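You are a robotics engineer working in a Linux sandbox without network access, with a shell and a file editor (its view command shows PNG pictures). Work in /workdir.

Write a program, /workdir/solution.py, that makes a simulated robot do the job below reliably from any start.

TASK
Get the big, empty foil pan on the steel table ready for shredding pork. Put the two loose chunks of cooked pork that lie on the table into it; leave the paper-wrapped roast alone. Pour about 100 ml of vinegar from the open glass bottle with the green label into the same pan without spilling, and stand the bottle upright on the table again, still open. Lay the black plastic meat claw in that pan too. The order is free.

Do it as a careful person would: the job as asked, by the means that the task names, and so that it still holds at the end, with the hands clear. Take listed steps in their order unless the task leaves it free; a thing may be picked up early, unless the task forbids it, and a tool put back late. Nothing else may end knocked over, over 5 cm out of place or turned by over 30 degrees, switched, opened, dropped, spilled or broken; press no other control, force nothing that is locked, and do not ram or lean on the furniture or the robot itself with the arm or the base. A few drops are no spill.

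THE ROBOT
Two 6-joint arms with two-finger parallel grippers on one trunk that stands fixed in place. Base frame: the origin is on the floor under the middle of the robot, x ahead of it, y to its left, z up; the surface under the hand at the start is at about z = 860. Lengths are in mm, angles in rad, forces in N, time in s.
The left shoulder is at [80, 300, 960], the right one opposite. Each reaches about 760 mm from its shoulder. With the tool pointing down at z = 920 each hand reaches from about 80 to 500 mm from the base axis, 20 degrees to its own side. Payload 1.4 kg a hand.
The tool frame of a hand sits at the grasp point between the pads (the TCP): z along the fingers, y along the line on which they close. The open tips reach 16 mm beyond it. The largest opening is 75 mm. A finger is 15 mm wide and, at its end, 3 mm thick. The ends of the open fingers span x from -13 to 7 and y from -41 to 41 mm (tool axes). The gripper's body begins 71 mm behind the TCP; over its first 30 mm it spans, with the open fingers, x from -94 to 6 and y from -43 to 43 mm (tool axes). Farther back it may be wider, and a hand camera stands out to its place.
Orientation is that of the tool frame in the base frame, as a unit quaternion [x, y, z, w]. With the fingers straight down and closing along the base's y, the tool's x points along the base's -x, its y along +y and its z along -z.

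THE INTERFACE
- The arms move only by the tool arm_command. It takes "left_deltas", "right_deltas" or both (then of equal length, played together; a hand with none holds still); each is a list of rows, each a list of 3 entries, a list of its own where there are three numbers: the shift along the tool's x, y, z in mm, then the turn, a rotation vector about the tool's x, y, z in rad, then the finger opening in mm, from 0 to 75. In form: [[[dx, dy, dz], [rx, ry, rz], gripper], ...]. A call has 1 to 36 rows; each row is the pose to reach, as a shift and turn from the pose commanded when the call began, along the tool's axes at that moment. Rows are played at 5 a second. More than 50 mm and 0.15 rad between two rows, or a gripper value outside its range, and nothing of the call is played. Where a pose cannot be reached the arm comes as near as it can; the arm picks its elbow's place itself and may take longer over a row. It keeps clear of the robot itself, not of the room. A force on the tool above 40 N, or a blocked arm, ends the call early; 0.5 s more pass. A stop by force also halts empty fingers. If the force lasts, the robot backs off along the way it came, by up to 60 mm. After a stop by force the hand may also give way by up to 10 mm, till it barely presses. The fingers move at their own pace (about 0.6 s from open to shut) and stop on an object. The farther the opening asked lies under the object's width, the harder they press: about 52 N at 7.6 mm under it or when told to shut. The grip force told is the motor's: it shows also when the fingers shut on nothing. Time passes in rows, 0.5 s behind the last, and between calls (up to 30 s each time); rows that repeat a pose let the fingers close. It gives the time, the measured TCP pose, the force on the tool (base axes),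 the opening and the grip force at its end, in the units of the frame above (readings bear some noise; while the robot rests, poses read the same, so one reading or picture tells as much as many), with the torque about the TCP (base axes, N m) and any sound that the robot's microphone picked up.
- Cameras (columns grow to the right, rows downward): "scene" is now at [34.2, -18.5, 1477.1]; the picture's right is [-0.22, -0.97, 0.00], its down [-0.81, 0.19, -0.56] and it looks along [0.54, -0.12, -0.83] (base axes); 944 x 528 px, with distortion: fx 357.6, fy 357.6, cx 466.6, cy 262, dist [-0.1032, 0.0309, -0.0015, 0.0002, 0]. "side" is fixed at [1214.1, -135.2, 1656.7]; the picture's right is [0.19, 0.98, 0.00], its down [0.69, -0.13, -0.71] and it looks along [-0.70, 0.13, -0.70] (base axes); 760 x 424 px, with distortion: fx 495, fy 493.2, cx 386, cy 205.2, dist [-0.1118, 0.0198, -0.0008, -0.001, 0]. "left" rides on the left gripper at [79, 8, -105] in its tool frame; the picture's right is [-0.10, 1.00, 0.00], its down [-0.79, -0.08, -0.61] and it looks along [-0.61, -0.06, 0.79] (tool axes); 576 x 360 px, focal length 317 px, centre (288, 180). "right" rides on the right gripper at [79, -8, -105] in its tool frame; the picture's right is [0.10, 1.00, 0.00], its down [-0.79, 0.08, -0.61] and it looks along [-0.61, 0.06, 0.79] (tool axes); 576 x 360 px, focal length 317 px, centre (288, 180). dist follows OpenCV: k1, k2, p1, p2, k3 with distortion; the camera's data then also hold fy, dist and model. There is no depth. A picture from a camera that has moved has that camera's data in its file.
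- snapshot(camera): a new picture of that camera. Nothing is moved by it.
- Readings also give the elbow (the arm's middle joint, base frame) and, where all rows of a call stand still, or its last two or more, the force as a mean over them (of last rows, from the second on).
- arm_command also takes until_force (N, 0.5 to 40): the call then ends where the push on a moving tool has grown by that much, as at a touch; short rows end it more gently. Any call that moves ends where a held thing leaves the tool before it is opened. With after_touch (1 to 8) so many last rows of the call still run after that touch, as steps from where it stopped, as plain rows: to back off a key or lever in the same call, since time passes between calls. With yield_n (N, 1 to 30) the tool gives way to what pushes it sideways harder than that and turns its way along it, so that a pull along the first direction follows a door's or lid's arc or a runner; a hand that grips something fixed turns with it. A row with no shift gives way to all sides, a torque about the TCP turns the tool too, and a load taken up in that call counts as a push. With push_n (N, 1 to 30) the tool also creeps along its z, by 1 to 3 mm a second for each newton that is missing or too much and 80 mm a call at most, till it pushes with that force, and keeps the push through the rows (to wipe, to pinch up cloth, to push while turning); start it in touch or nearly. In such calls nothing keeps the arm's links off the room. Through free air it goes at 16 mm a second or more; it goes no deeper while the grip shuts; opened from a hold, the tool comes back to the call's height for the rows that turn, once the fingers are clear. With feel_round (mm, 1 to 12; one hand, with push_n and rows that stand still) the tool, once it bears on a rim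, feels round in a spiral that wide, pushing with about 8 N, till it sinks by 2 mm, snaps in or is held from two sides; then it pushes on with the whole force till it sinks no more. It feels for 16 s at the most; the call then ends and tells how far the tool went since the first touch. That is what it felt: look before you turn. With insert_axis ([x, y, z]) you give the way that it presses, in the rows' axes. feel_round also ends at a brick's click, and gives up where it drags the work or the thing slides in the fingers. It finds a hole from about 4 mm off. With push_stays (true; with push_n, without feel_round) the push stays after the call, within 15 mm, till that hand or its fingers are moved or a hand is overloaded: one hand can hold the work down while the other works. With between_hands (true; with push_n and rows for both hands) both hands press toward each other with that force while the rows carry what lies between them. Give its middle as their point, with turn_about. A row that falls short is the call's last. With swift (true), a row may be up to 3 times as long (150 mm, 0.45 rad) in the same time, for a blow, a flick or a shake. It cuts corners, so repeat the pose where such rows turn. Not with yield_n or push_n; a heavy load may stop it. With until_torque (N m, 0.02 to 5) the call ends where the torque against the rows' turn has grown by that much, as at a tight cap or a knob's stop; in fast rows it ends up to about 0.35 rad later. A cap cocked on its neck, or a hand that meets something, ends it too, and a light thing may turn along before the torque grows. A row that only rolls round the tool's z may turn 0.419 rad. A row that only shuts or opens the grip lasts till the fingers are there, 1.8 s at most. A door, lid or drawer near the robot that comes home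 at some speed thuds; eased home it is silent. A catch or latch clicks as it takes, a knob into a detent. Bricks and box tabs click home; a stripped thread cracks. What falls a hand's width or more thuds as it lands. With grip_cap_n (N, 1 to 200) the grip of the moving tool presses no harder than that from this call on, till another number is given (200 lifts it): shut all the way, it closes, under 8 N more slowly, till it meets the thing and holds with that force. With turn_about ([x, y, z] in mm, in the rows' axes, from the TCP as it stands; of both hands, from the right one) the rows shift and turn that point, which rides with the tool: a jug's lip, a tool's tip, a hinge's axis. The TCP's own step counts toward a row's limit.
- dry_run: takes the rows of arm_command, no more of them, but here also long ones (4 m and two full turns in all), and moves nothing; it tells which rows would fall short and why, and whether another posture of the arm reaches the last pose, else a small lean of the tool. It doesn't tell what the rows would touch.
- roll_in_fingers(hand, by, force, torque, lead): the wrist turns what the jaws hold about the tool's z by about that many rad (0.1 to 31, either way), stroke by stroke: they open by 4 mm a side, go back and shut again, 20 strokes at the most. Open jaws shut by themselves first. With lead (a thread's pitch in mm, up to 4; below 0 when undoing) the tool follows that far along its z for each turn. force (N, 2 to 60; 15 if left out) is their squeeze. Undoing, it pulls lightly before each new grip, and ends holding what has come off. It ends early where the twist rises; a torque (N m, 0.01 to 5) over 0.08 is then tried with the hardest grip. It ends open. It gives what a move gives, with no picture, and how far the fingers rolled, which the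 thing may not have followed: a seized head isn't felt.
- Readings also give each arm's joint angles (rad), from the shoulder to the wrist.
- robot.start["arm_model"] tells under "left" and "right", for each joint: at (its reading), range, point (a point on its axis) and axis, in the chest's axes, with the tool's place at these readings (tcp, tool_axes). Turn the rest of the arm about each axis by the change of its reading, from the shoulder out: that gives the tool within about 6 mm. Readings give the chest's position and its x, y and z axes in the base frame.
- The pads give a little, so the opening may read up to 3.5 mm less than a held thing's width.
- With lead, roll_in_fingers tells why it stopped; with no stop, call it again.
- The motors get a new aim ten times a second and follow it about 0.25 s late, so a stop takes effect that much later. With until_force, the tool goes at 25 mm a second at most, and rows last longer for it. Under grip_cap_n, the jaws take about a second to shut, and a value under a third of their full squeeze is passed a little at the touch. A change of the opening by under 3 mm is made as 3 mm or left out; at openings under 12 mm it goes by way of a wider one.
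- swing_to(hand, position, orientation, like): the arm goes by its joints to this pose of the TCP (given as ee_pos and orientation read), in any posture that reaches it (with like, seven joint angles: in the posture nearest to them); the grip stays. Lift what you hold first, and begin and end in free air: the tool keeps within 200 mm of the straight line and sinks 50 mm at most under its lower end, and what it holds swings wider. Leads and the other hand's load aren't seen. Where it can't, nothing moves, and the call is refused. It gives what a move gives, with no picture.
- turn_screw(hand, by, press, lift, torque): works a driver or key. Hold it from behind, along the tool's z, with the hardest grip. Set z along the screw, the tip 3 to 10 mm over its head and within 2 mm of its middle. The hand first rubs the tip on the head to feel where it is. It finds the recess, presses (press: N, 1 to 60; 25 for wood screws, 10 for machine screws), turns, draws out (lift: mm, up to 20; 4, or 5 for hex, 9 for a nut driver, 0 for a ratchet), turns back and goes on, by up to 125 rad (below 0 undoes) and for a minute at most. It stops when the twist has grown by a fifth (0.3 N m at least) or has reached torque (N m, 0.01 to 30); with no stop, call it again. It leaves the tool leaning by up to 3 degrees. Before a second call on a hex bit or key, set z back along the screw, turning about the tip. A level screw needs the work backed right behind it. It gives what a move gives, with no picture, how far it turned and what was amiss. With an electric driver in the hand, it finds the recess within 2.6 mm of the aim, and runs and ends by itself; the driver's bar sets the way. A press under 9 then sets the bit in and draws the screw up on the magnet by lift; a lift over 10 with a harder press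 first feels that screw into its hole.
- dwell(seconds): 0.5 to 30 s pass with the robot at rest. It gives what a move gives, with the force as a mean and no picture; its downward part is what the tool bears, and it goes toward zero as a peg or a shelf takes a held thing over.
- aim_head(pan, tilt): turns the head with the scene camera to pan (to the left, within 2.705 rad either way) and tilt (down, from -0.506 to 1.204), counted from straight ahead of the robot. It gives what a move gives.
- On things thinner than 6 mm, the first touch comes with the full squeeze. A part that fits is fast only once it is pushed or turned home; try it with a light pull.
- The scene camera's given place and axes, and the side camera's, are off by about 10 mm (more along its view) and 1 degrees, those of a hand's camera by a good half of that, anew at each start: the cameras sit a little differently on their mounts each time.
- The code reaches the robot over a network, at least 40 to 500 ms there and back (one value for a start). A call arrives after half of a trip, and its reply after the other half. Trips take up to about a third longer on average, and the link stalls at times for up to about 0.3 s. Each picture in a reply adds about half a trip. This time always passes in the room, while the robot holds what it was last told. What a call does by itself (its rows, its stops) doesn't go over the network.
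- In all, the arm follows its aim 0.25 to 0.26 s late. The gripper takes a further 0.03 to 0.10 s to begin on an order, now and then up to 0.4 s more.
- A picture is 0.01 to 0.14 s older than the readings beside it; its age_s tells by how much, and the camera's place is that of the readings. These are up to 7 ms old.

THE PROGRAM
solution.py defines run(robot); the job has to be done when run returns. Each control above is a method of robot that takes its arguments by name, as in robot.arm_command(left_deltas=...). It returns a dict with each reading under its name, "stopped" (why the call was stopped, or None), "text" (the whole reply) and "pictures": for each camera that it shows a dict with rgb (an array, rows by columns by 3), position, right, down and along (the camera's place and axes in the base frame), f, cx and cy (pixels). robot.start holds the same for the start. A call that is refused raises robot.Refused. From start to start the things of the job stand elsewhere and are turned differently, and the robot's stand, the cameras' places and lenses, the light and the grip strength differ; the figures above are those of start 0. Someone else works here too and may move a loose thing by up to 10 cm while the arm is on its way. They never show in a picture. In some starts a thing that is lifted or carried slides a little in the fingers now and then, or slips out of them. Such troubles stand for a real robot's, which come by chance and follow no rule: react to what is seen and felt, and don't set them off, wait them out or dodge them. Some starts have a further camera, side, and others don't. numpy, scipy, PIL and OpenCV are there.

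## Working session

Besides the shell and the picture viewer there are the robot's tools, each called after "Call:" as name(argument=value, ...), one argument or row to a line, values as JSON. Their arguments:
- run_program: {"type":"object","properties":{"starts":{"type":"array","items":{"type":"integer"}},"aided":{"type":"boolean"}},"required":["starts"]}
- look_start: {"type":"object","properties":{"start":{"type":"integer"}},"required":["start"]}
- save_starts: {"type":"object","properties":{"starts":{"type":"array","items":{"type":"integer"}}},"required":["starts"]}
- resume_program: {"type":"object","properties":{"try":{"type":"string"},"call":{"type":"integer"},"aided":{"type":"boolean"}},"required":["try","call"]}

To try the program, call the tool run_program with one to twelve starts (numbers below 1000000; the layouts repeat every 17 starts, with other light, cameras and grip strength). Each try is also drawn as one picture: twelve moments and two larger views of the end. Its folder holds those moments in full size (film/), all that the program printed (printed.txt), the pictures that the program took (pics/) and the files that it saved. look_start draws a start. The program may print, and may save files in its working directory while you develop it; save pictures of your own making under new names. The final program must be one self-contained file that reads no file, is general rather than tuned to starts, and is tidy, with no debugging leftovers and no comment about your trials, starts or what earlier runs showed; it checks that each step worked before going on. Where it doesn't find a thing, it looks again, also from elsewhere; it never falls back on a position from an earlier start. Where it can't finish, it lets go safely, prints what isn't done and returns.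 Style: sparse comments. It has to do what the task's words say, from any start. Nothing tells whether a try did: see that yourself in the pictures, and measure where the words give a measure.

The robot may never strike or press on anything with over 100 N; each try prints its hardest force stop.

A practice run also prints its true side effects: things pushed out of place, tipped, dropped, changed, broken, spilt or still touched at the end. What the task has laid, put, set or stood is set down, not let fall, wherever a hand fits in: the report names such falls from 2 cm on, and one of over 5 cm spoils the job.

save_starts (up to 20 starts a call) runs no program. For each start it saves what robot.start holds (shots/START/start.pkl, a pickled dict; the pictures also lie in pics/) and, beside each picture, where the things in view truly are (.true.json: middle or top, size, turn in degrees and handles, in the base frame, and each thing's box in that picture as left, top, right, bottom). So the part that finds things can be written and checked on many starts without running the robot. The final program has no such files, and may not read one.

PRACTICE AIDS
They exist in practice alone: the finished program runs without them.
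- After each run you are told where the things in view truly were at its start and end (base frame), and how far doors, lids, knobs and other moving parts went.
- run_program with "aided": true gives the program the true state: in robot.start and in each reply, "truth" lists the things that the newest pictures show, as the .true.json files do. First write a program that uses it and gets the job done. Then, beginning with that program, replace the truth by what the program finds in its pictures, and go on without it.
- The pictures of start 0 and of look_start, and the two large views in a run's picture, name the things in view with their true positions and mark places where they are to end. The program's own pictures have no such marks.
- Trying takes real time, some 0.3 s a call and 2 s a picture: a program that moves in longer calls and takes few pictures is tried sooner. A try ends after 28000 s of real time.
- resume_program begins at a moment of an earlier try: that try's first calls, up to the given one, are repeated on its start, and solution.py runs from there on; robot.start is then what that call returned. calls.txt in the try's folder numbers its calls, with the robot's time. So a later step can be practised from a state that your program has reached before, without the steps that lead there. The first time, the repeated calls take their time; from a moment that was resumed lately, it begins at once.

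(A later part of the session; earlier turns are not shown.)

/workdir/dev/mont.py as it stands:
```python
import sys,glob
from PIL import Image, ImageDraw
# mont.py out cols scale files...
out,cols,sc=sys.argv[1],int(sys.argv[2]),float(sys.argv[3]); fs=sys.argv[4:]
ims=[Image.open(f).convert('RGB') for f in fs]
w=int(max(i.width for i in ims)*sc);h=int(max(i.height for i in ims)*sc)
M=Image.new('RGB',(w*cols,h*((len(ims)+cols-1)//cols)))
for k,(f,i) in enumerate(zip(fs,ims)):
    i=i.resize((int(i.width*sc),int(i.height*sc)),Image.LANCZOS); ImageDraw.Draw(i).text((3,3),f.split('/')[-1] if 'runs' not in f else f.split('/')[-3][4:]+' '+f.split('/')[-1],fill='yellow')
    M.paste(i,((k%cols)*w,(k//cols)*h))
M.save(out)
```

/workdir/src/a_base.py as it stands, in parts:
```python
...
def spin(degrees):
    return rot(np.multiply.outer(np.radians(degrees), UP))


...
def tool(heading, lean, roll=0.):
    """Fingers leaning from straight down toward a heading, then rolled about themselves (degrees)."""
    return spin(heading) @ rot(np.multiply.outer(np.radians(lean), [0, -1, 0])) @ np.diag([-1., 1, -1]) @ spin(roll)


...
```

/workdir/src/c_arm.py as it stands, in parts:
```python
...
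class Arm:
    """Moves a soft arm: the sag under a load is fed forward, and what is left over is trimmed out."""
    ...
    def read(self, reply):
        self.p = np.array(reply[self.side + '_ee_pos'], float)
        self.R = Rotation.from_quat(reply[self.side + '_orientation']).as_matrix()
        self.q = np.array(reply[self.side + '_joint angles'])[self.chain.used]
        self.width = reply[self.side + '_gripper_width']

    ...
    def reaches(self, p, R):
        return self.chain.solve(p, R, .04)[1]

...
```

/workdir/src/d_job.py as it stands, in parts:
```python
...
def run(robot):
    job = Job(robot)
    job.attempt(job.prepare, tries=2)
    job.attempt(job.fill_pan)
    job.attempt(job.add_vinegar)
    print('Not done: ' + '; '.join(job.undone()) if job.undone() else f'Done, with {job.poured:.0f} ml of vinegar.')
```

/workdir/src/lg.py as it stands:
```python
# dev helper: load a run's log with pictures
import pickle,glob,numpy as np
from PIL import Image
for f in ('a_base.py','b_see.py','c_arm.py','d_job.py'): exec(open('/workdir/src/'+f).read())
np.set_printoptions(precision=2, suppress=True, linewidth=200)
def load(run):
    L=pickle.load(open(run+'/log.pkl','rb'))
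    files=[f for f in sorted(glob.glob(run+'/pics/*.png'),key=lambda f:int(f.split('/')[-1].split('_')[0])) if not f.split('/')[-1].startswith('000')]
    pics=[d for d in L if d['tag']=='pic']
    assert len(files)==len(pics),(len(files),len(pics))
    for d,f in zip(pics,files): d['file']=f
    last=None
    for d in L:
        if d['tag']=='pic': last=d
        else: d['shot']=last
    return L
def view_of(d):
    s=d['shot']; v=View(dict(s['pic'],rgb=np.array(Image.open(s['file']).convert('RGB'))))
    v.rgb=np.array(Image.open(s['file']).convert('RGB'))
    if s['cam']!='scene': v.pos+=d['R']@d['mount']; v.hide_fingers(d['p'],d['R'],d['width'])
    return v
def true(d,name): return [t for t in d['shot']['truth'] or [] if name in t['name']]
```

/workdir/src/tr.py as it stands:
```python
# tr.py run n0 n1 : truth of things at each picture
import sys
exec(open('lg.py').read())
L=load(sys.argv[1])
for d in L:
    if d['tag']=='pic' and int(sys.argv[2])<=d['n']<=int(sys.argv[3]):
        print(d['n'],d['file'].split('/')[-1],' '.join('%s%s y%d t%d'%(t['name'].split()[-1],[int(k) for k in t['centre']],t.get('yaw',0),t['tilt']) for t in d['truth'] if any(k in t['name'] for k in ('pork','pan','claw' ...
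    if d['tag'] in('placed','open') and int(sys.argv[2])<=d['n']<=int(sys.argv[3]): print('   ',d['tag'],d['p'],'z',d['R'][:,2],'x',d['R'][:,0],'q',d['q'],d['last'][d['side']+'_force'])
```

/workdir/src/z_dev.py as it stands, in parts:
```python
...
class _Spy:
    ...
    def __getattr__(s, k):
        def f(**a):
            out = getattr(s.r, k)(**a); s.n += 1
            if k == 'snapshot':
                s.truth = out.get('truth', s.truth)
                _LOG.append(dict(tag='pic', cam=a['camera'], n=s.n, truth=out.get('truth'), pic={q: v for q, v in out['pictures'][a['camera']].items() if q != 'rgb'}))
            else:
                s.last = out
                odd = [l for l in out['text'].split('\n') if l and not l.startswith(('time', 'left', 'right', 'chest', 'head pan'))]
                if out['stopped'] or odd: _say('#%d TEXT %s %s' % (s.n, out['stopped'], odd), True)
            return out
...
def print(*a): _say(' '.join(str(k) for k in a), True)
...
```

Call:
run_program(
  starts=[5,7,9,12],
  aided=true,
)

```text
start 5: the program ran to its end; ended at 287 s after 177 calls; force stops 0; side effects: none; picture: runs/014_start5/film.png
truly, at the start (base frame, mm): piece of pork middle [436.0, -160.0, 885.0], turned 0.0 degrees; big foil pan middle [630.0, 90.0, 900.0], turned 0.0 degrees; piece of pork middle [432.0, -280.0, 887.0], turned 0.0 degrees; condiment bottle middle [550.0, 380.0, 976.0], turned 0.0 degrees; carving table top [800.0, 350.0, 860.0], turned 0.0 degrees; meat claw middle [632.0, -166.0, 871.0], turned 8.0 degrees; lid middle [420.0, 350.0, 869.0], turned 0.0 degrees; middle table drawer middle [511.0, 350.0, 719.0], slid to 0.0 (shut 0.0, open 380.0); right table drawer middle [511.0, -340.0, 719.0],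 slid to 0.0 (shut 0.0, open 380.0); kitchen scale middle [700.0, -370.0, 869.0], turned -90.0 degrees
truly, at the end (base frame, mm): piece of pork middle [460.0, 37.0, 889.0], turned 53.0 degrees; big foil pan middle [623.0, 82.0, 900.0], turned 1.0 degrees; piece of pork middle [490.0, 97.0, 891.0], turned 139.0 degrees; condiment bottle middle [551.0, 378.0, 976.0], turned 0.0 degrees; carving table top [800.0, 350.0, 860.0], turned 0.0 degrees; meat claw middle [633.0, 108.0, 875.0], turned 26.0 degrees; lid middle [420.0, 350.0, 869.0], turned 0.0 degrees; kitchen scale tare button middle [614.0, -425.0, 879.0], slid to -0.0 (shut 0.0, open 2.0)
truly, parts that move: middle table drawer slides from 0 (shut) to 380 (open) mm: 0 at the start, 0 to 0 on the way, 0 at the end; right table drawer slides from 0 (shut) to 380 (open) mm: 0 at the start, 0 to 0 on the way, 0 at the end; kitchen scale tare button slides from 0 (shut) to 2 (open) mm: -0 at the start, -0 to -0 on the way, -0 at the end
Done, with 100 ml of vinegar.

start 7: the program ran to its end; ended at 275 s after 175 calls; force stops 0; side effects: none; picture: runs/014_start7/film.png
truly, at the start (base frame, mm): piece of pork middle [436.0, -260.0, 885.0], turned 0.0 degrees; big foil pan middle [630.0, -10.0, 900.0], turned 0.0 degrees; piece of pork middle [432.0, -380.0, 887.0], turned 0.0 degrees; condiment bottle middle [550.0, 280.0, 976.0], turned 0.0 degrees; carving table top [800.0, 250.0, 860.0], turned 0.0 degrees; meat claw middle [632.0, -266.0, 871.0], turned 8.0 degrees; lid middle [420.0, 250.0, 869.0], turned 0.0 degrees; middle table drawer middle [511.0, 250.0, 719.0], slid to 0.0 (shut 0.0, open 380.0); right table drawer middle [511.0, -440.0, 719.0], slid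 to 0.0 (shut 0.0, open 380.0); kitchen scale tare button middle [614.0, -525.0, 879.0], slid to -0.0 (shut 0.0, open 2.0); kitchen scale middle [700.0, -470.0, 869.0], turned -90.0 degrees
truly, at the end (base frame, mm): piece of pork middle [482.0, -50.0, 889.0], turned -8.0 degrees; big foil pan middle [630.0, -10.0, 900.0], turned 0.0 degrees; piece of pork middle [464.0, 26.0, 891.0], turned 88.0 degrees; condiment bottle middle [551.0, 278.0, 976.0], turned 0.0 degrees; carving table top [800.0, 250.0, 860.0], turned 0.0 degrees; meat claw middle [642.0, 0.0, 875.0], turned 26.0 degrees; lid middle [420.0, 250.0, 869.0], turned 0.0 degrees; right table drawer middle [511.0, -440.0, 719.0], slid to 0.0 (shut 0.0, open 380.0); kitchen scale tare button middle [614.0, -525.0, 879.0], slid to -0.0 (shut 0.0, open 2.0)
truly, parts that move: middle table drawer slides from 0 (shut) to 380 (open) mm: 0 at the start, 0 to 0 on the way, 0 at the end; right table drawer slides from 0 (shut) to 380 (open) mm: 0 at the start, 0 to 0 on the way, 0 at the end; kitchen scale tare button slides from 0 (shut) to 2 (open) mm: -0 at the start, -0 to -0 on the way, -0 at the end
Done, with 103 ml of vinegar.

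start 9: the program ran to its end; ended at 562 s after 394 calls; force stops 1, the hardest at 40 N; side effects: none; picture: runs/014_start9/film.png
truly, at the start (base frame, mm): piece of pork middle [436.0, -160.0, 885.0], turned 0.0 degrees; big foil pan middle [630.0, 90.0, 900.0], turned 0.0 degrees; piece of pork middle [432.0, -280.0, 887.0], turned 0.0 degrees; condiment bottle middle [550.0, 380.0, 976.0], turned 0.0 degrees; carving table top [800.0, 350.0, 860.0], turned 0.0 degrees; meat claw middle [632.0, -166.0, 871.0], turned 8.0 degrees; lid middle [420.0, 350.0, 869.0], turned 0.0 degrees; middle table drawer middle [511.0, 350.0, 719.0], slid to 0.0 (shut 0.0, open 380.0); right table drawer middle [511.0, -340.0, 719.0], slid to 0.0 (shut 0.0, open 380.0); kitchen scale tare button middle [614.0, -425.0, 879.0], slid to -0.0 (shut 0.0, open 2.0); kitchen scale middle [700.0, -370.0, 869.0], turned -90.0 degrees
truly, at the end (base frame, mm): piece of pork middle [568.0, 23.0, 889.0], turned -5.0 degrees; big foil pan middle [630.0, 90.0, 900.0], turned 0.0 degrees; piece of pork middle [471.0, 49.0, 891.0], turned 12.0 degrees; condiment bottle middle [538.0, 388.0, 976.0], turned 3.0 degrees; carving table top [800.0, 350.0, 860.0], turned 0.0 degrees; meat claw middle [627.0, -173.0, 871.0], turned -14.0 degrees; lid middle [420.0, 350.0, 869.0], turned 0.0 degrees; kitchen scale tare button middle [614.0, -425.0, 879.0], slid to -0.0 (shut 0.0, open 2.0)
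truly, parts that move: middle table drawer slides from 0 (shut) to 380 (open) mm: 0 at the start, 0 to 0 on the way, 0 at the end; right table drawer slides from 0 (shut) to 380 (open) mm: 0 at the start, 0 to 0 on the way, 0 at the end; kitchen scale tare button slides from 0 (shut) to 2 (open) mm: -0 at the start, -0 to -0 on the way, -0 at the end
0 N']
#325 TEXT None ['stops so far: 1, the hardest at 40 N']
#326 TEXT None ['stops so far: 1, the hardest at 40 N']
#328 TEXT None ['stops so far: 1, the hardest at 40 N']
#329 TEXT None ['stops so far: 1, the hardest at 40 N']
#330 TEXT None ['stops so far: 1, the hardest at 40 N']
#331 TEXT None ['stops so far: 1, the hardest at 40 N']
#333 TEXT None ['stops so far: 1, the hardest at 40 N']
#334 TEXT None ['stops so far: 1, the hardest at 40 N']
#335 TEXT None ['stops so far: 1, the hardest at 40 N']
#338 TEXT None ['stops so far: 1, the hardest at 40 N']
#340 TEXT None ['stops so far: 1, the hardest at 40 N']
#342 TEXT None ['stops so far: 1, the hardest at 40 N']
#344 TEXT None ['stops so far: 1, the hardest at 40 N']
#345 TEXT None ['stops so far: 1, the hardest at 40 N']
#347 TEXT None ['stops so far: 1, the hardest at 40 N']
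#349 TEXT None ['stops so far: 1, the hardest at 40 N']
#350 TEXT None ['stops so far: 1, the hardest at 40 N']
#352 TEXT None ['stops so far: 1, the hardest at 40 N']
#354 TEXT None ['stops so far: 1, the hardest at 40 N']
#355 TEXT None ['stops so far: 1, the hardest at 40 N']
#357 TEXT None ['stops so far: 1, the hardest at 40 N']
#359 TEXT None ['stops so far: 1, the hardest at 40 N']
#360 TEXT None ['stops so far: 1, the hardest at 40 N']
#362 TEXT None ['stops so far: 1, the hardest at 40 N']
#364 TEXT None ['stops so far: 1, the hardest at 40 N']
#365 TEXT None ['stops so far: 1, the hardest at 40 N']
#367 TEXT None ['stops so far: 1, the hardest at 40 N']
#369 TEXT None ['stops so far: 1, the hardest at 40 N']
#370 TEXT None ['stops so far: 1, the hardest at 40 N']
#372 TEXT None ['stops so far: 1, the hardest at 40 N']
#374 TEXT None ['stops so far: 1, the hardest at 40 N']
#375 TEXT None ['stops so far: 1, the hardest at 40 N']
#377 TEXT None ['stops so far: 1, the hardest at 40 N']
#379 TEXT None ['stops so far: 1, the hardest at 40 N']
#381 TEXT None ['stops so far: 1, the hardest at 40 N']
#382 TEXT None ['stops so far: 1, the hardest at 40 N']
#384 TEXT None ['stops so far: 1, the hardest at 40 N']
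#385 TEXT None ['stops so far: 1, the hardest at 40 N']
#387 TEXT None ['stops so far: 1, the hardest at 40 N']
#389 TEXT None ['stops so far: 1, the hardest at 40 N']
#390 TEXT None ['stops so far: 1, the hardest at 40 N']
#391 TEXT None ['stops so far: 1, the hardest at 40 N']
#392 TEXT None ['stops so far: 1, the hardest at 40 N']
#393 TEXT None ['stops so far: 1, the hardest at 40 N']
Not done: the claw in the pan

start 12: the program ran to its end; ended at 421 s after 271 calls; force stops 0; side effects: none; picture: runs/014_start12/film.png
truly, at the start (base frame, mm): piece of pork middle [436.0, -360.0, 885.0], turned 0.0 degrees; big foil pan middle [630.0, -110.0, 900.0], turned 0.0 degrees; piece of pork middle [432.0, -480.0, 887.0], turned 0.0 degrees; condiment bottle middle [550.0, 180.0, 976.0], turned 0.0 degrees; carving table top [800.0, 150.0, 860.0], turned 0.0 degrees; meat claw middle [632.0, -366.0, 871.0], turned 8.0 degrees; lid middle [420.0, 150.0, 869.0], turned 0.0 degrees; middle table drawer middle [511.0, 150.0, 719.0], slid to 0.0 (shut 0.0, open 380.0); right table drawer middle [511.0, -540.0, 719.0], slid to 0.0 (shut 0.0, open 380.0)
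truly, at the end (base frame, mm): piece of pork middle [499.0, -151.0, 889.0], turned 3.0 degrees; big foil pan middle [630.0, -110.0, 900.0], turned 0.0 degrees; piece of pork middle [478.0, -71.0, 891.0], turned 90.0 degrees; condiment bottle middle [556.0, 209.0, 976.0], turned 10.0 degrees; carving table top [800.0, 150.0, 860.0], turned 0.0 degrees; meat claw middle [659.0, -120.0, 875.0], turned -5.0 degrees; lid middle [420.0, 150.0, 869.0], turned 0.0 degrees; right table drawer middle [511.0, -540.0, 719.0], slid to 0.0 (shut 0.0, open 380.0)
truly, parts that move: middle table drawer slides from 0 (shut) to 380 (open) mm: 0 at the start, 0 to 0 on the way, 0 at the end; right table drawer slides from 0 (shut) to 380 (open) mm: 0 at the start, 0 to 0 on the way, 0 at the end; kitchen scale tare button slides from 0 (shut) to 2 (open) mm: -0 at the start, -0 to -0 on the way, -0 at the end
#87 TEXT stopped in row 7 (right hand): the held thing left the tool; the commanded pose is now the measured one ['stopped in row 7 (right hand): the held thing left the tool; the commanded pose is now the measured one']
Setback: stopped in row 7 (right hand): the held thing left the tool; the commanded pose is now the measured one
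#147 TEXT stopped in row 12 (left hand): the held thing left the tool; the commanded pose is now the measured one ['stopped in row 12 (left hand): the held thing left the tool; the commanded pose is now the measured one']
Setback: stopped in row 12 (left hand): the held thing left the tool; the commanded pose is now the measured one
#179 TEXT stopped in row 12 (left hand): the held thing left the tool; the commanded pose is now the measured one ['stopped in row 12 (left hand): the held thing left the tool; the commanded pose is now the measured one']
Setback: stopped in row 12 (left hand): the held thing left the tool; the commanded pose is now the measured one
Setback: the bottle has slid in the fingers
Done, with 90 ml of vinegar.
```

```bash
cd /workdir && sed -i "s/not l.startswith(('time', 'left', 'right', 'chest', 'head pan'))/not l.startswith(('time', 'left', 'right', 'chest', 'head pan', 'stops so far', 'stopped in'))/; s/if out\['stopped'\] or odd: _say(\(.*\), True)/if out['stopped'] or odd: _say(\1, bool(odd))/" src/z_dev.py && grep -v "stops so far: 1, the hardest at 40 N'\]$" runs/014_start9/notes.txt | grep -vE " (gauge|tilted|plans|pan) " | cut -c1-200 | head -90
```

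```text
#8 t11 survey [pan(642,107 y-1 s0.72) pork(448,-262 y6 s0.43) pork(430,-142 y6 s0.40) claw(582,-150 y6 s0.44) bottle(567,393 y0 s0.79)]
#8 t11 pick pork(448,-262 y6 s0.43)
#10 t16 spot pork(448,-262 y6 s0.43) [pork(446,-281 y0 s0.46)] | p[ 413.8 -268.  1000.3] e[-1.6 -2.2  0.3] r[-0.2 -0.5 -0.4] w74.9 f0 load0.000
#13 t18 spot pork(446,-281 y0 s0.46) [pork(444,-282 y0 s0.54)] | p[ 434.7 -281.5  940.8] e[-0.5 -0.3 -1.2] r[-0.1  0.1  0.1] w74.9 f0 load0.000
#18 t22 spot pork(444,-282 y0 s0.54) [pork(444,-282 y0 s0.54)] | p[ 432.  -282.3  941.1] e[-0.4  0.1 -0.9] r[-0.1  0.1 -0. ] w74.9 f0 load0.000
#24 t28 down  | p[ 443.4 -282.5  887.4] e[-0.6  0.  -2.6] r[-0.   0.2 -0.1] w74.9 f0 load0.000
#26 t31 shut  | p[ 443.3 -282.4  887.2] e[-0.7  0.1 -2.8] r[ 0.1  0.3 -0.1] w53.3 f9 load0.000
#28 t33 lifted  | p[ 441.6 -283.9 1014.7] e[-1.7 -1.5 -7.5] r[ 0.1  0.4 -0.2] w53.3 f8 load0.150
#30 t34 release 21.851 -30 21 [475.27  59.12 900.25]
#34 t43 placed  | p[477.7  60.7 899.5] e[2.4 1.6 1.3] r[ 1.  -0.8 -0.1] w53.3 f7 load0.050
#36 t46 open  | p[478.8  59.4 899.5] e[3.5 0.3 1.3] r[ 1.  -0.9 -0.4] w71.3 f0 load0.050
#41 t54 survey [pan(642,106 y-0 s0.69) pork(495,65 y12 s0.48) pork(430,-142 y6 s0.40) claw(582,-150 y6 s0.43) bottle(567,393 y0 s0.77)]
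#41 t54 pick pork(430,-142 y6 s0.40)
#43 t59 spot pork(430,-142 y6 s0.40) [pork(441,-158 y-6 s0.36)] | p[ 396.4 -150.2 1001. ] e[-2.2 -1.7  1. ] r[-0.3 -0.6 -0.5] w74.9 f0 load0.000
#46 t61 spot pork(441,-158 y-6 s0.36) [pork(434,-159 y0 s0.40)] | p[ 429.8 -160.5  942.1] e[-0.5 -0.6  0.1] r[ 0.2 -0.2 -0.1] w74.9 f0 load0.000
#50 t64 spot pork(434,-159 y0 s0.40) [pork(435,-158 y0 s0.39)] | p[ 422.5 -162.1  941.6] e[-0.9  0.2 -0.4] r[-0.2  0.1  0.1] w74.9 f0 load0.000
#56 t70 down  | p[ 434.5 -157.3  887.8] e[-0.2  0.5 -2.2] r[-0.1  0.2 -0. ] w74.9 f0 load0.000
#58 t73 shut  | p[ 433.7 -157.8  886.2] e[-1.   0.  -3.8] r[ 0.2  0.5 -0.1] w53.8 f11 load0.000
#60 t76 lifted  | p[ 429.3 -158.9 1016.4] e[-4.4 -1.1 -4.8] r[0.1 0.2 0. ] w52.8 f11 load0.150
#62 t77 release 4.556 -30 21 [559.81  29.21 899.58]
#67 t86 placed  | p[565.1  31.5 905.2] e[5.3 2.3 7.6] r[ 0.6 -1.2  0. ] w52.8 f10 load0.050
#69 t89 open  | p[565.8  30.3 906.4] e[6.  1.1 8.8] r[ 0.6 -1.3 -0.1] w70.8 f0 load0.050
#74 t98 survey [pan(642,105 y-0 s0.70) pork(498,65 y6 s0.38) pork(568,38 y-12 s0.29) claw(582,-150 y6 s0.43) bottle(567,393 y0 s0.76)]
#74 t98 pick claw(582,-150 y6 s0.43)
#79 t106 spot claw(582,-150 y6 s0.43) [claw(592,-165 y4 s0.43)] | p[ 575.1 -129.6  992.2] e[4.3 1.  6.2] r[ 0.3 -1.4 -0.1] w43.7 f0 load0.000
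#82 t108 spot claw(592,-165 y4 s0.43) [claw(592,-164 y2 s0.41)] | p[ 581.3 -166.8  920.9] e[-1.4  0.5 -0.1] r[ 0.   0.5 -0.1] w43.7 f0 load0.000
#87 t112 spot claw(592,-164 y2 s0.41) [claw(590,-161 y2 s0.42)] | p[ 583.4 -166.2  923.4] e[ 0.8 -0.5  2.4] r[ 0.  -0.4 -0.2] w43.7 f0 load0.000
#92 t117 down  | p[ 598.  -157.2  888.9] e[ 8.5  4.1 12.9] r[ 1.2 -2.9  0.3] w43.7 f0 load0.000
#94 t120 shut  | p[ 591.7 -158.3  880.5] e[2.2 2.9 4.5] r[ 0.9 -0.8  0.1] w21.4 f17 load0.000
#96 t122 lifted  | p[ 590.8 -156.6  994.1] e[ -0.9   1.7 -21.4] r[-0.4  1.6  0.1] w21.4 f18 load0.150
#103 t130 placed  | p[ 590.7 -157.7  880.2] e[-1.   0.6  1.7] r[0.5 0.4 0. ] w21.4 f18 load0.050
#105 t132 open  | p[ 591.8 -157.9  883.1] e[0.1 0.4 4.6] r[ 0.6  0.  -0.1] w39.4 f0 load0.050
#110 t140 survey [pan(642,105 y-1 s0.70) pork(498,65 y6 s0.38) pork(568,38 y-12 s0.29) claw(585,-144 y0 s0.45) bottle(567,393 y0 s0.82)]
#110 t140 pick claw(585,-144 y0 s0.45)
#112 t146 spot claw(585,-144 y0 s0.45) [claw(596,-155 y-4 s0.43)] | p[ 574.4 -127.4  987.4] e[-1.7 -2.7  1.4] r[-0.2 -0.3  0.1] w44.4 f0 load0.000
#115 t148 spot claw(596,-155 y-4 s0.43) [claw(595,-158 y-4 s0.43)] | p[ 587.3 -156.5  919.7] e[ 0.4  0.8 -1.3] r[ 0.1 -0.2  0.3] w44.4 f0 load0.000
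#120 t152 spot claw(595,-158 y-4 s0.43) [claw(595,-158 y-4 s0.41)] | p[ 586.1 -160.2  923.3] e[ 0.4 -0.4  2.3] r[-0.  -0.3 -0. ] w44.4 f0 load0.000
#126 t157 down  | p[ 601.  -154.9  889.1] e[ 6.   2.8 13.1] r[ 0.6 -2.2  0.1] w44.4 f1 load0.000
#128 t160 shut  | p[ 595.6 -155.5  880.4] e[0.6 2.2 4.4] r[ 0.6 -0.3 -0.1] w21.4 f18 load0.000
#130 t163 lifted  | p[ 593.5 -154.5  996.7] e[ -2.1   1.  -18.7] r[-0.8  1.3 -0.2] w21.4 f17 load0.150
#139 t172 placed  | p[ 594.4 -155.   880.6] e[-1.2  0.5  2.2] r[ 0.1 -0.   0.2] w21.4 f18 load0.050
#141 t175 open  | p[ 596.3 -155.7  883.2] e[ 0.7 -0.2  4.8] r[ 0.1 -0.5  0. ] w39.4 f0 load0.050
#146 t183 survey [pan(642,105 y-0 s0.70) pork(498,65 y6 s0.38) pork(568,38 y-12 s0.29) claw(588,-138 y-6 s0.42) bottle(567,393 y0 s0.78)]
#146 t183 pick claw(588,-138 y-6 s0.42)
#148 t189 spot claw(588,-138 y-6 s0.42) [claw(598,-154 y-8 s0.42)] | p[ 580.5 -120.9  986.6] e[-0.9 -1.9  0.6] r[-0.1 -0.5  0.1] w44.4 f0 load0.000
#150 t190 spot claw(598,-154 y-8 s0.42) [claw(599,-153 y-10 s0.39)] | p[ 588.6 -157.1  922. ] e[-0.2 -0.4  1. ] r[ 0.  -0.4 -0. ] w44.4 f0 load0.000
#154 t193 spot claw(599,-153 y-10 s0.39) [claw(600,-150 y-10 s0.40)] | p[ 590.6 -155.1  920.7] e[ 0.7  0.1 -0.3] r[ 0.1  0.2 -0.3] w44.4 f0 load0.000
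#160 t199 down  | p[ 600.5 -150.1  882.5] e[0.  0.4 6.5] r[ 0.2 -0.2  0.1] w44.4 f0 load0.000
#162 t202 shut  | p[ 601.2 -149.3  881. ] e[0.7 1.2 5. ] r[ 0.5 -0.3  0.2] w21.4 f17 load0.000
#164 t204 lifted  | p[ 602.4 -148.4 1006.3] e[ 1.2  0.9 -9.7] r[-0.1  0.3  0.2] w21.4 f17 load0.150
#171 t212 placed  | p[ 604.1 -146.6  882. ] e[2.9 2.7 3. ] r[ 0.6 -1.   0.2] w21.4 f18 load0.050
#173 t215 open  | p[ 609.1 -148.1  884.3] e[7.9 1.2 5.3] r[ 0.8 -2.2 -0. ] w39.1 f0 load0.050
#178 t223 survey [pan(642,105 y-1 s0.69) pork(498,65 y6 s0.38) pork(568,38 y-12 s0.29) claw(594,-135 y-12 s0.44) bottle(567,393 y0 s0.78)]
#178 t223 pick claw(594,-135 y-12 s0.44)
#183 t232 spot claw(594,-135 y-12 s0.44) [claw(598,-149 y-14 s0.38)] | p[ 615.4 -111.2  990.7] e[25.7  5.3  4.7] r[  1.6 -10.9   0.3] w44.4 f0 load0.000
#188 t237 spot claw(598,-149 y-14 s0.38) [claw(610,-156 y-12 s0.37)] | p[ 623.7 -148.4  918.4] e[35.2  2.9 -2.6] r[ 0.8 -4.1  0.2] w44.4 f0 load0.000
#193 t241 spot claw(610,-156 y-12 s0.37) [claw(612,-160 y-10 s0.39)] | p[ 623.  -156.5  917.2] e[21.9  2.6 -3.8] r[ 0.8 -3.8  0.1] w44.4 f0 load0.000
#197 TEXT stopped in row 2 (right hand): the force on the tool passed its limit at 40 N (the readings are from after the stop); the commanded pose is now the measured one ['stops so far: 1, the hardes
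Setback: stopped in row 2 (right hand): the force on the tool passed its limit at 40 N (the readings are from after the stop); the commanded pose is now the measured one
#201 t252 survey [pan(642,105 y-1 s0.70) pork(498,65 y6 s0.37) pork(568,38 y-12 s0.29) claw(594,-135 y-12 s0.44) bottle(567,393 y0 s0.78)]
#201 t252 pick claw(594,-135 y-12 s0.44)
Setback: out of reach
#208 t268 survey [pan(642,105 y-0 s0.69) pork(498,65 y6 s0.38) pork(568,38 y-12 s0.29) claw(594,-135 y-12 s0.44) bottle(567,393 y0 s0.79)]
#208 t268 pick claw(594,-135 y-12 s0.44)
#213 t276 spot claw(594,-135 y-12 s0.44) [claw(590,-148 y-14 s0.34)] | p[ 607.9 -110.3  977.4] e[18.2  6.2 -8.6] r[ 1.3 -9.1  0.8] w44.4 f0 load0.000
#218 t282 spot claw(590,-148 y-14 s0.34) [claw(608,-156 y-12 s0.38)] | p[ 619.8 -147.8  920.5] e[38.8  2.2 -0.5] r[ 0.8 -3.5 -0.1] w44.4 f0 load0.000
#223 t285 spot claw(608,-156 y-12 s0.38) [claw(609,-156 y-12 s0.38)] | p[ 623.3 -155.4  929.9] e[24.7  3.7  8.9] r[ 1.4 -4.8  0.4] w44.4 f0 load0.000
#229 t292 down  | p[ 615.6 -150.7  912.8] e[ 6.6  5.6 36.8] r[ 0.5 -1.4  0.3] w44.2 f0 load0.000
#231 t296 shut  | p[ 599.5 -147.   895.9] e[-9.5  9.2 19.9] r[0.8 3.2 1.5] w0.0 f5 load0.000
Setback: the fingers hold nothing
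#236 t305 survey [pan(642,105 y-1 s0.70) pork(498,65 y6 s0.38) pork(568,38 y-12 s0.29) claw(573,-135 y-12 s0.44) bottle(567,393 y0 s0.78)]
#236 t305 pick claw(573,-135 y-12 s0.44)
#241 t314 spot claw(573,-135 y-12 s0.44) [claw(589,-154 y-14 s0.38)] | p[ 605.  -111.3  990.4] e[36.3  5.3  4.4] r[ 1.5 -9.6  0.4] w44.2 f0 load0.000
#246 t319 spot claw(589,-154 y-14 s0.38) [claw(578,-160 y-8 s0.39)] | p[ 573.9 -156.   924.9] e[-6.1  0.4  3.9] r[0.8 0.3 0. ] w44.2 f0 load0.000
#250 t322 spot claw(578,-160 y-8 s0.39) [claw(578,-161 y-8 s0.36)] | p[ 569.5 -163.3  919.5] e[ 0.4  0.3 -1.5] r[-0.1  0.2  0.1] w44.2 f0 load0.000
#256 t328 down  | p[ 579.5 -162.2  882.2] e[ 1.5 -0.9  6.2] r[ 0.2 -0.7 -0. ] w44.2 f0 load0.000
#258 t331 shut  | p[ 578.6 -161.6  880.4] e[ 0.6 -0.3  4.4] r[ 0.7 -0.2  0.1] w21.4 f16 load0.000
#260 t333 lifted  | p[ 576.7 -162.7 1006.1] e[-1.9 -1.1 -9.3] r[-0.2  0.2 -0. ] w21.4 f17 load0.150
#268 t342 placed  | p[ 577.5 -162.2  880.6] e[-1.1 -0.6  2.2] r[-0.2  0.5  0. ] w21.4 f17 load0.050
#270 t344 open  | p[ 583.1 -162.7  882.5] e[ 4.5 -1.1  4.1] r[-0.2 -0.9 -0.2] w39.1 f0 load0.050
#275 t352 survey [pan(643,105 y-1 s0.70) pork(498,65 y6 s0.38) pork(568,38 y-12 s0.29) claw(570,-147 y-6 s0.44) bottle(567,393 y0 s0.78)]
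#275 t352 pick claw(570,-147 y-6 s0.44)
#280 t360 spot claw(570,-147 y-6 s0.44) [claw(581,-164 y-8 s0.39)] | p[ 563.3 -127.   981.6] e[-0.1  0.9 -4.4] r[-0.1  0.6  0.1] w44.4 f0 load0.000
#283 t362 spot claw(581,-164 y-8 s0.39) [claw(582,-154 y-16 s0.36)] | p[ 572.6 -166.   922. ] e[0.6 0.9 1. ] r[-0.1 -0.2  0.1] w44.4 f0 load0.000
#288 t366 spot claw(582,-154 y-16 s0.36) [claw(581,-156 y-14 s0.39)] | p[ 571.3 -155.4  921.5] e[-1.7  0.2  0.5] r[-0.5 -0.2  1.3] w44.4 f0 load0.000
#294 t372 down  | p[ 592.2 -152.2  889.1] e[11.   3.6 13.1] r[ 0.9 -2.8 -0.2] w44.4 f0 load0.000
#296 t375 shut  | p[ 587.7 -152.6  880.7] e[6.5 3.2 4.7] r[ 1.1 -1.3  0.2] w21.4 f16 load0.000
#298 t377 lifted  | p[ 581.9 -154.9  995.2] e[ -5.8  -2.3 -20.5] r[-0.1  1.5  0.1] w21.4 f16 load0.150
#305 t385 placed  | p[ 588.7 -151.8  880.7] e[1.  0.8 2. ] r[0.5 0.  0.3] w21.4 f16 load0.050
#307 t388 open  | p[ 594.  -153.1  883.7] e[ 6.3 -0.5  5. ] r[ 0.7 -1.2 -0. ] w39.4 f0 load0.050
```

```bash
cd /workdir/src && cat > t12.py <<'E'
exec(open('lg.py').read())
S=pickle.load(open('../shots/0/start.pkl','rb'))
class Rb: start=S
a=Arm(Rb,'right'); print(a.chain.range, a.chain.points)
r=np.arange(150,800,5.)
for roll in (0,90):
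 for z in (880,930,1025):
  out=[]
  for lean in (0,12,18,25,32,40,50,60):
    p=np.c_[a.chain.points[0][:2]+np.outer(r,spin(30)[:2,0]),0*r+z]
    ok=a.reaches(p,np.tile(tool(30,lean,roll),(len(r),1,1)))
    out.append('%d:%d-%d'%(lean,r[ok].min(),r[ok].max()) if ok.any() else '%d:-'%lean)
  print(roll,z,*out)
L=load('../runs/014_start9')
for d in L:
    if d['tag'] in('spot','down','placed') and d['n']<200: print(d['n'],d['tag'],d['q'],np.degrees(np.arccos(-d['goal'][1][2,2])).round())
E
python t12.py; grep -E "release|placed| open |Setback" ../runs/014_start{5,7,12}/notes.txt | cut -c9-170
```

```text
[[-2.58  3.02]
 [-1.54  2.06]
 [ 0.03  3.05]
 [-1.54  1.54]
 [ 0.03  3.11]
 [-2.06  2.06]] [[  60.1 -300.   919.1]
 [  80.1 -299.9  960. ]
 [ 116.2 -299.7 1221.5]
 [ 349.3 -298.6 1125.2]
 [ 389.4 -298.5 1051.5]
 [ 350.1 -298.4 1015.9]]
0 880 0:150-460 12:150-515 18:150-540 25:150-570 32:150-605 40:150-640 50:150-680 60:260-715
0 930 0:150-425 12:150-495 18:150-520 25:150-555 32:150-585 40:150-620 50:150-665 60:175-705
0 1025 0:210-240 12:150-410 18:150-455 25:150-500 32:150-535 40:150-575 50:150-625 60:150-670
90 880 0:150-500 12:150-560 18:150-585 25:150-615 32:150-645 40:150-675 50:255-710 60:310-740
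90 930 0:150-465 12:150-540 18:150-565 25:150-600 32:150-630 40:150-665 50:150-700 60:150-735
90 1025 0:250-280 12:150-465 18:150-510 25:150-550 32:150-585 40:150-625 50:150-665 60:150-705
10 spot [ 0.09  0.29  1.39  1.24  1.58 -0.01] 12.0
13 spot [0.05 0.38 1.51 1.04 1.58 0.05] 12.0
18 spot [0.05 0.37 1.53 1.04 1.58 0.04] 12.0
24 down [0.04 0.45 1.63 0.86 1.58 0.05] 12.0
34 placed [0.7  0.77 1.15 0.66 1.68 0.56] 32.0
43 spot [0.39 0.34 1.33 1.25 1.58 0.29] 12.0
46 spot [0.33 0.44 1.43 1.07 1.6  0.43] 12.0
50 spot [0.33 0.42 1.45 1.06 1.58 0.33] 12.0
56 down [0.33 0.5  1.55 0.89 1.58 0.33] 12.0
67 placed [0.56 1.04 0.64 0.89 1.68 0.85] 32.0
79 spot [0.23 0.94 0.46 1.44 1.55 1.7 ] 16.0
82 spot [0.16 0.95 0.69 1.29 1.55 1.67] 12.0
87 spot [0.17 0.94 0.72 1.27 1.56 1.71] 12.0
92 down [0.18 0.95 0.85 1.09 1.55 1.71] 12.0
103 placed [0.18 0.99 0.78 1.17 1.56 1.72] 12.0
112 spot [0.24 0.92 0.51 1.43 1.56 1.81] 16.0
115 spot [0.18 0.94 0.72 1.26 1.56 1.82] 12.0
120 spot [0.18 0.93 0.74 1.26 1.56 1.82] 12.0
126 down [0.18 0.96 0.82 1.11 1.56 1.82] 12.0
139 placed [0.18 0.98 0.81 1.15 1.56 1.82] 12.0
148 spot [0.25 0.94 0.48 1.44 1.56 1.93] 16.0
150 spot [0.18 0.92 0.75 1.25 1.55 1.89] 12.0
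154 spot [0.19 0.94 0.72 1.27 1.56 1.94] 12.0
160 down [0.19 0.99 0.79 1.15 1.56 1.94] 12.0
171 placed [0.2  1.   0.78 1.14 1.56 1.94] 12.0
183 spot [0.26 1.01 0.37 1.36 1.58 2.04] 12.0
188 spot [0.19 1.07 0.51 1.28 1.55 2.  ] 12.0
193 spot [0.17 1.08 0.49 1.29 1.54 1.95] 12.0
014_start5/notes.txt:#26 t30 release 31.135 90 21 [487.31 101.53 896.5 ]
014_start5/notes.txt:#30 t42 placed  | p[488.6 105.1 902.6] e[1.3 3.6 8.1] r[ 1.4 -0.5  0.2] w52.8 f11 load0.050
014_start5/notes.txt:#32 t44 open  | p[489.6 106.8 904.7] e[ 2.3  5.3 10.2] r[ 2.  -0.9  0.2] w70.8 f0 load0.050
014_start5/notes.txt:#58 t78 release 10.230 30 21 [455.12  30.5  899.57]
014_start5/notes.txt:#64 t87 placed  | p[455.8  32.2 901.4] e[0.7 1.7 3.8] r[ 0.8 -1.1  0.2] w53.7 f8 load0.050
014_start5/notes.txt:#66 t90 open  | p[455.2  30.7 900. ] e[0.1 0.2 2.4] r[ 0.6 -0.8  0.1] w71.7 f0 load0.050
014_start5/notes.txt:#93 t123 release 16.547 0 21 [578.54  92.17 884.34]
014_start5/notes.txt:#98 t133 placed  | p[578.9  93.9 885.5] e[0.4 1.7 3.2] r[ 0.3 -0.6  0.2] w21.3 f16 load0.050
014_start5/notes.txt:#100 t136 open  | p[584.1  95.9 890.9] e[5.6 3.7 8.6] r[ 1.2 -2.1  0.1] w39.4 f0 load0.050
014_start7/notes.txt:#30 t33 release 36.548 -30 0 [482.8  -40.58 888.8 ]
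014_start7/notes.txt:#34 t40 placed  | p[481.6 -42.5 892.5] e[-1.2 -1.9  5.7] r[0.5 0.1 0.3] w53.8 f8 load0.050
014_start7/notes.txt:#36 t43 open  | p[481.4 -42.8 892.8] e[-1.4 -2.2  6. ] r[0.6 0.1 0.4] w71.8 f0 load0.050
014_start7/notes.txt:#60 t70 release 26.288 30 7 [468.86  40.21 892.32]
014_start7/notes.txt:#64 t79 placed  | p[468.3  46.5 899.9] e[-0.6  6.3  9.6] r[ 2.3 -0.6  0.7] w52.9 f10 load0.050
014_start7/notes.txt:#66 t82 open  | p[467.9  46.3 897.6] e[-1.   6.1  7.3] r[ 2.3 -0.4  0.7] w70.9 f0 load0.050
014_start7/notes.txt:#91 t114 release 25.907 0 14 [594.67 -12.3  883.55]
014_start7/notes.txt:#95 t121 placed  | p[598.4  -9.1 891.7] e[ 3.7  3.2 10.2] r[ 1.1 -1.   0.1] w21.3 f18 load0.050
014_start7/notes.txt:#97 t124 open  | p[603.9  -6.8 897. ] e[ 9.2  5.5 15.5] r[ 1.9 -2.5  0. ] w39.3 f0 load0.050
014_start12/notes.txt:#27 t31 release 37.367 -30 0 [ 495.63 -150.93  889.7 ]
014_start12/notes.txt:#31 t39 placed  | p[ 496.2 -151.1  901.7] e[ 0.6 -0.2 14. ] r[ 0.4 -0.4 -0.1] w52.6 f11 load0.050
014_start12/notes.txt:#33 t41 open  | p[ 495.8 -151.4  902.4] e[ 0.2 -0.5 14.7] r[ 0.2 -0.3 -0.1] w70.7 f0 load0.050
014_start12/notes.txt:#56 t68 release 23.848 30 0 [480.36 -67.02 888.3 ]
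014_start12/notes.txt:#61 t79 placed  | p[482.1 -64.8 897.8] e[ 1.7  2.2 11.5] r[ 0.8 -0.5 -0.1] w52.4 f12 load0.050
014_start12/notes.txt:#63 t81 open  | p[481.8 -64.8 898.6] e[ 1.4  2.2 12.3] r[ 0.8 -0.5 -0.1] w70.5 f0 load0.050
014_start12/notes.txt:Setback: stopped in row 7 (right hand): the held thing left the tool; the commanded pose is now the measured one
014_start12/notes.txt:#113 t146 release 39.983 -30 0 [ 607.26 -107.75  877.1 ]
014_start12/notes.txt:#117 t154 placed  | p[ 613.5 -107.7  881.7] e[6.2 0.  6.6] r[ 0.8 -1.6 -0.3] w21.3 f16 load0.050
014_start12/notes.txt:#119 t156 open  | p[ 618.2 -107.5  884.1] e[10.9  0.2  9. ] r[ 1.  -2.7 -0.4] w39.1 f0 load0.050
014_start12/notes.txt:Setback: stopped in row 12 (left hand): the held thing left the tool; the commanded pose is now the measured one
014_start12/notes.txt:Setback: stopped in row 12 (left hand): the held thing left the tool; the commanded pose is now the measured one
014_start12/notes.txt:Setback: the bottle has slid in the fingers
```

```bash
cd /workdir/src && grep -vE " (tilted|plans|pan) " ../runs/014_start12/notes.txt | sed -n '/^#12[0-9] /,$p' | cut -c1-190 | awk '!/gauge/ || (++k%2)' | head -80
```

```text
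#124 t164 survey [pan(633,-114 y1 s0.55) pork(485,-70 y-84 s0.43) pork(485,-160 y6 s0.35) claw(600,-117 y-6 s0.42) bottle(543,180 y0 s0.74)]
#128 t173 bottle [558.54 176.92 867.42] [-0.02 -0.05  1.  ] 1.405 | p[ 472.4  324.3 1011.6] e[-0.3  0.6 -1.4] r[-0.   0.4  0.1] w75.0 f0 load0.000
#131 t176 bottle [555.19 170.21 867.49] [-0.04 -0.    1.  ] 1.257 | p[505.6 272.4 984.8] e[ 0.2 -1.  -0.5] r[ 0.  -0.2  0.2] w75.0 f0 load0.000
#136 t181 bottle [553.82 172.05 868.18] [-0.03  0.01  1.  ] 1.289 | p[521.6 231.5 970.6] e[ 0.2 -0.1  0.2] r[-0.1  0.2 -0.1] w75.0 f0 load0.000
#139 t183 bottle [554.05 171.99 867.43] [-0.04 -0.01  1.  ] 1.270 | p[530.4 211.9 970. ] e[-0.6 -0.2 -1.1] r[ 0.1  0.3 -0.2] w75.0 f0 load0.000
#141 t184 bottle [553.76 173.01 866.36] [-0.04 -0.04  1.  ] 1.151 | p[540.5 190.4 969.5] e[ 0.2  0.7 -0.8] r[0.  0.  0.3] w75.0 f0 load0.000
#145 t188 bottle shut  | p[552.7 166.1 971.9] e[ 2.3 -0.8  2.7] r[-0.2 -0.5  0.3] w63.6 f55 load0.000
#146 t188 gauge [ 0.42 -0.   -0.    0.01] 0.523 32.750 0.059
#147 TEXT stopped in row 12 (left hand): the held thing left the tool; the commanded pose is now the measured one ['stopped in row 12 (left hand): the held thing left the tool; the commanded
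Setback: stopped in row 12 (left hand): the held thing left the tool; the commanded pose is now the measured one
#149 t195 let go  | p[ 550.8  159.7 1085. ] e[0.5 0.2 0.5] r[ 0.  -0.2 -0. ] w75.0 f0 load0.630
#155 t209 survey [pan(634,-114 y1 s0.56) pork(485,-70 y-84 s0.43) pork(485,-160 y6 s0.35) claw(600,-117 y-6 s0.42) bottle(546,189 y0 s0.75)]
#159 t218 bottle [563.45 183.99 867.37] [-0.02 -0.05  1.  ] 1.398 | p[ 473.6  331.  1011.9] e[ 0.6 -0.4 -1.1] r[0.  0.  0.2] w75.0 f0 load0.000
#161 t220 bottle [558.98 179.96 866.63] [-0.03  0.    1.  ] 1.290 | p[509.6 281.9 983.9] e[ 1.   2.4 -1.4] r[ 0.1 -0.2  0.6] w75.0 f0 load0.000
#166 t224 bottle [559.14 181.64 868.22] [-0.04 -0.02  1.  ] 1.290 | p[523.2 240.4 968.3] e[-1.3 -0.6 -1.3] r[ 0.   0.6 -0.1] w75.0 f0 load0.000
#170 t227 bottle [557.42 183.28 868.  ] [-0.03 -0.04  1.  ] 1.193 | p[533.9 220.1 971.8] e[ 0.3 -0.2  0.7] r[-0.  -0.2  0. ] w75.0 f0 load0.000
#173 t229 bottle [556.99 182.91 866.46] [-0.04 -0.03  1.  ] 1.105 | p[543.4 200.6 970.5] e[ 0.4 -0.  -0.4] r[ 0.1 -0.2  0.1] w75.0 f0 load0.000
#177 t233 bottle shut  | p[556.3 177.4 970.6] e[2.  0.4 1.3] r[-0.  -0.3  0.2] w63.5 f56 load0.000
#178 t233 gauge [ 0.06  1.09  0.01 -0.  ] 0.526 32.500 0.031
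#179 TEXT stopped in row 12 (left hand): the held thing left the tool; the commanded pose is now the measured one ['stopped in row 12 (left hand): the held thing left the tool; the commanded
Setback: stopped in row 12 (left hand): the held thing left the tool; the commanded pose is now the measured one
#181 t239 let go  | p[ 555.4  171.7 1087.8] e[ 0.3 -0.1  0.3] r[-0.2  0.   0. ] w74.9 f0 load0.630
#187 t253 survey [pan(633,-114 y1 s0.55) pork(485,-70 y-84 s0.43) pork(485,-160 y6 s0.35) claw(600,-117 y-6 s0.42) bottle(555,195 y0 s0.72)]
#191 t262 bottle [571.24 192.41 867.71] [-0.02 -0.06  1.  ] 1.437 | p[ 478.6  335.  1013.1] e[-1.2 -1.2  0.1] r[-0.2 -0.1  0.2] w74.9 f0 load0.000
#193 t264 bottle [566.92 186.58 867.34] [-0.03  0.    1.  ] 1.258 | p[514.8 289.2 984.5] e[ 0.1  2.3 -1.1] r[ 0.1 -0.3  0.9] w74.9 f0 load0.000
#198 t269 bottle [566.14 187.35 866.55] [-0.05 -0.    1.  ] 1.314 | p[532.8 247.  971.4] e[ 1.  -0.2  1.1] r[ 0.1 -0.1 -0.2] w74.9 f0 load0.000
#203 t273 bottle [566.08 188.06 866.66] [-0.04 -0.01  1.  ] 1.277 | p[540.7 227.2 966.6] e[-0.   1.3 -2.9] r[0.2 0.5 0.2] w74.9 f0 load0.000
#207 t276 bottle [565.95 187.79 866.68] [-0.04 -0.01  1.  ] 1.151 | p[552.8 205.3 969.5] e[ 1.  -0.1 -0.1] r[ 0.1 -0.1  0.1] w74.9 f0 load0.000
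#211 t280 bottle shut  | p[566.6 181.7 972.5] e[ 2.3 -0.7  2.9] r[-0.3 -0.3  0.4] w63.1 f56 load0.000
#212 t280 gauge [ 0.08 -2.06 -0.    0.  ] 0.547 30.250 0.045
#214 t285 gauge [ 0.2  -3.74  0.    0.  ] 0.567 29.250 0.057
#214 t285 bottle lifted  | p[ 568.7  181.7 1094.6] e[  2.1   0.  -12.9] r[0.  1.  0.1] w63.1 f57 load0.630
#216 t286 pour at 81.950 [573.06 -95.15 860.  ] [438.06 -95.15 860.  ] -90
#218 t293 gauge [ 0.25 -9.53  0.    0.  ] 0.657 19.750 0.099
#218 t293 full 342.000 | p[ 437.7  -92.  1081.1] e[-0.4  3.1  1.1] r[-0.  -0.2  0.4] w63.1 f56 load0.630
#223 t306 gauge [  0.21 -11.17  -0.    -0.01] 0.682 17.750 0.056
#223 t306 sip 82.500 -2.250 -2.250 | p[ 441.9  -95.9 1071.9] e[ 3.8 -0.8 -8.1] r[0.4 0.9 0.3] w63.1 f56 load0.632
#228 t320 gauge [  0.15 -10.86  -0.01  -0.  ] 0.703 18.500 0.049
#228 t320 sip 85.500 0.750 -1.500 | p[ 444.3  -96.9 1073.9] e[ 6.2 -1.8 -6.1] r[0.  0.5 0.1] w62.5 f54 load0.631
#233 t334 gauge [  0.1  -11.38  -0.01  -0.01] 0.690 18.000 0.028
#233 t334 sip 88.500 0.750 -0.750 | p[ 444.7  -96.1 1072. ] e[ 6.6 -1.  -8. ] r[0.3 0.8 0.4] w62.5 f54 load0.631
#238 t348 gauge [  0.46 -13.32  -0.01  -0.01] 0.671 18.500 0.085
#238 t348 sip 91.500 21.000 20.250 | p[ 443.5  -97.  1073.3] e[ 5.4 -1.9 -6.7] r[-0.   0.6  0.3] w61.9 f50 load0.610
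#243 t363 gauge [  0.3  -13.39  -0.    -0.01] 0.674 18.500 0.085
#243 t363 sip 94.074 27.750 48.000 | p[ 442.4  -96.9 1073.8] e[ 4.3 -1.8 -6.2] r[-0.   0.4  0.3] w61.9 f50 load0.582
#248 t378 gauge [  0.58 -18.91  -0.01  -0.01] 0.620 14.500 0.088
#248 t378 sip 95.669 40.500 88.500 | p[ 442.9  -97.3 1076.6] e[ 4.8 -2.2 -3.4] r[-0.2  0.2  0. ] w61.4 f47 load0.541
#253 t393 gauge [  0.32 -24.75  -0.01   0.01] 0.633 9.000 0.069
#253 t393 sip 95.622 1.500 90.000 | p[ 442.4  -97.  1074.1] e[ 4.3 -1.9 -5.9] r[-0.   0.7 -0. ] w60.6 f56 load0.540
Setback: the bottle has slid in the fingers
#255 t398 gauge [  0.49 -24.69  -0.01   0.01] 0.488 9.000 0.061
#258 t402 above stand  | p[ 566.5  181.4 1018.2] e[-0.1 -0.3 -0.5] r[-0.1  0.   0.1] w60.6 f55 load0.540
#263 t407 stood  | p[566.4 181.1 982. ] e[ -0.2  -0.6 -11.8] r[-0.3 -0.1 -0.1] w60.6 f55 load0.000
#265 t409 let go  | p[569.6 181.8 985. ] e[ 3.   0.1 -8.8] r[-0.3 -1.4 -0. ] w74.7 f0 load0.000
#271 t420 survey [pan(634,-114 y1 s0.46) pork(485,-70 y-84 s0.43) pork(485,-160 y6 s0.35) claw(600,-117 y-6 s0.42) bottle(540,204 y0 s0.71)]
Done, with 90 ml of vinegar.
```

```bash
cd /workdir/src && python tr.py ../runs/014_start12 140 260 | sed 's/pork[^a-z]*y[-0-9]* t[0-9]*//g; s/pan[^a-z]*y[-0-9]* t[0-9]*//; s/claw[^a-z]*y[-0-9]* t[0-9]*//' | cut -c1-120; sed -n '145,150p' ../runs/014_start12/calls.txt | cut -c1-250; python - <<'E'
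exec(open('lg.py').read())
L=load('../runs/014_start12')
fs=[d['file'] for d in L if d['tag']=='pic' and d['n'] in (141,145,146,149,181,214,218,223,253)]
import subprocess; subprocess.run(['python','../dev/mont.py','../dev/m.png','3','.8']+fs)
E
```

```text
141 164_left.png    bottle[550, 180, 976] y0 t0 
145 168_left.png    bottle[550, 180, 977] y0 t0 
146 169_left.png    bottle[550, 180, 977] y0 t0 
149 173_left.png    bottle[554, 189, 976] y5 t0 
155 180_scene.png    bottle[554, 189, 976] y5 t0 
159 184_left.png    bottle[554, 189, 976] y5 t0  
161 186_left.png    bottle[554, 189, 976] y5 t0 
166 192_left.png    bottle[554, 189, 976] y5 t0 
170 196_left.png    bottle[554, 189, 976] y5 t0 
173 199_left.png    bottle[554, 189, 976] y5 t0 
177 204_left.png    bottle[554, 188, 976] y5 t0 
178 205_left.png    bottle[554, 188, 976] y5 t0 
181 208_left.png    bottle[562, 195, 977] y7 t0 
187 215_scene.png    bottle[562, 195, 977] y7 t0 
191 219_left.png    bottle[562, 195, 977] y7 t0  
193 221_left.png    bottle[562, 195, 977] y7 t0  
198 227_left.png    bottle[562, 195, 977] y7 t0 
203 232_left.png    bottle[562, 195, 977] y7 t0 
207 236_left.png    bottle[562, 195, 977] y7 t0 
211 240_left.png    bottle[563, 195, 977] y7 t0 
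212 241_left.png    bottle[563, 195, 977] y7 t0 
214 244_left.png    bottle[566, 196, 1096] y7 t2 
216 246_scene.png    bottle[566, 196, 1096] y7 t2 
218 248_left.png    bottle[443, -75, 1082] y-22 t1 
221 251_left.png    bottle[449, -82, 1040] y-20 t76 
223 254_left.png    bottle[447, -79, 1071] y-21 t2 
226 257_left.png    bottle[450, -81, 1039] y-17 t79 
228 259_left.png    bottle[450, -79, 1073] y-20 t1 
231 263_left.png    bottle[450, -81, 1039] y-20 t82 
233 265_left.png    bottle[450, -78, 1071] y-20 t1 
236 269_left.png    bottle[451, -81, 1038] y-27 t84 
238 271_left.png    bottle[449, -75, 1070] y-18 t2 
241 274_left.png    bottle[446, -78, 1039] y-20 t86 
243 277_left.png    bottle[448, -75, 1071] y-18 t1 
246 280_left.png    bottle[446, -79, 1039] y-36 t88 
248 282_left.png    bottle[448, -71, 1072] y-18 t0 
251 286_left.png    bottle[443, -75, 1039] y-27 t87 
253 288_left.png    bottle[448, -66, 1066] y-18 t3 
255 290_left.png    bottle[554, 202, 1103] y10 t2 
258 293_left.png    bottle[557, 205, 1013] y11 t2 
145 188.6 s snapshot
146 188.8 s snapshot
147 192.7 s arm_command
148 194.7 s arm_command
149 194.8 s snapshot
150 197.1 s arm_command
```

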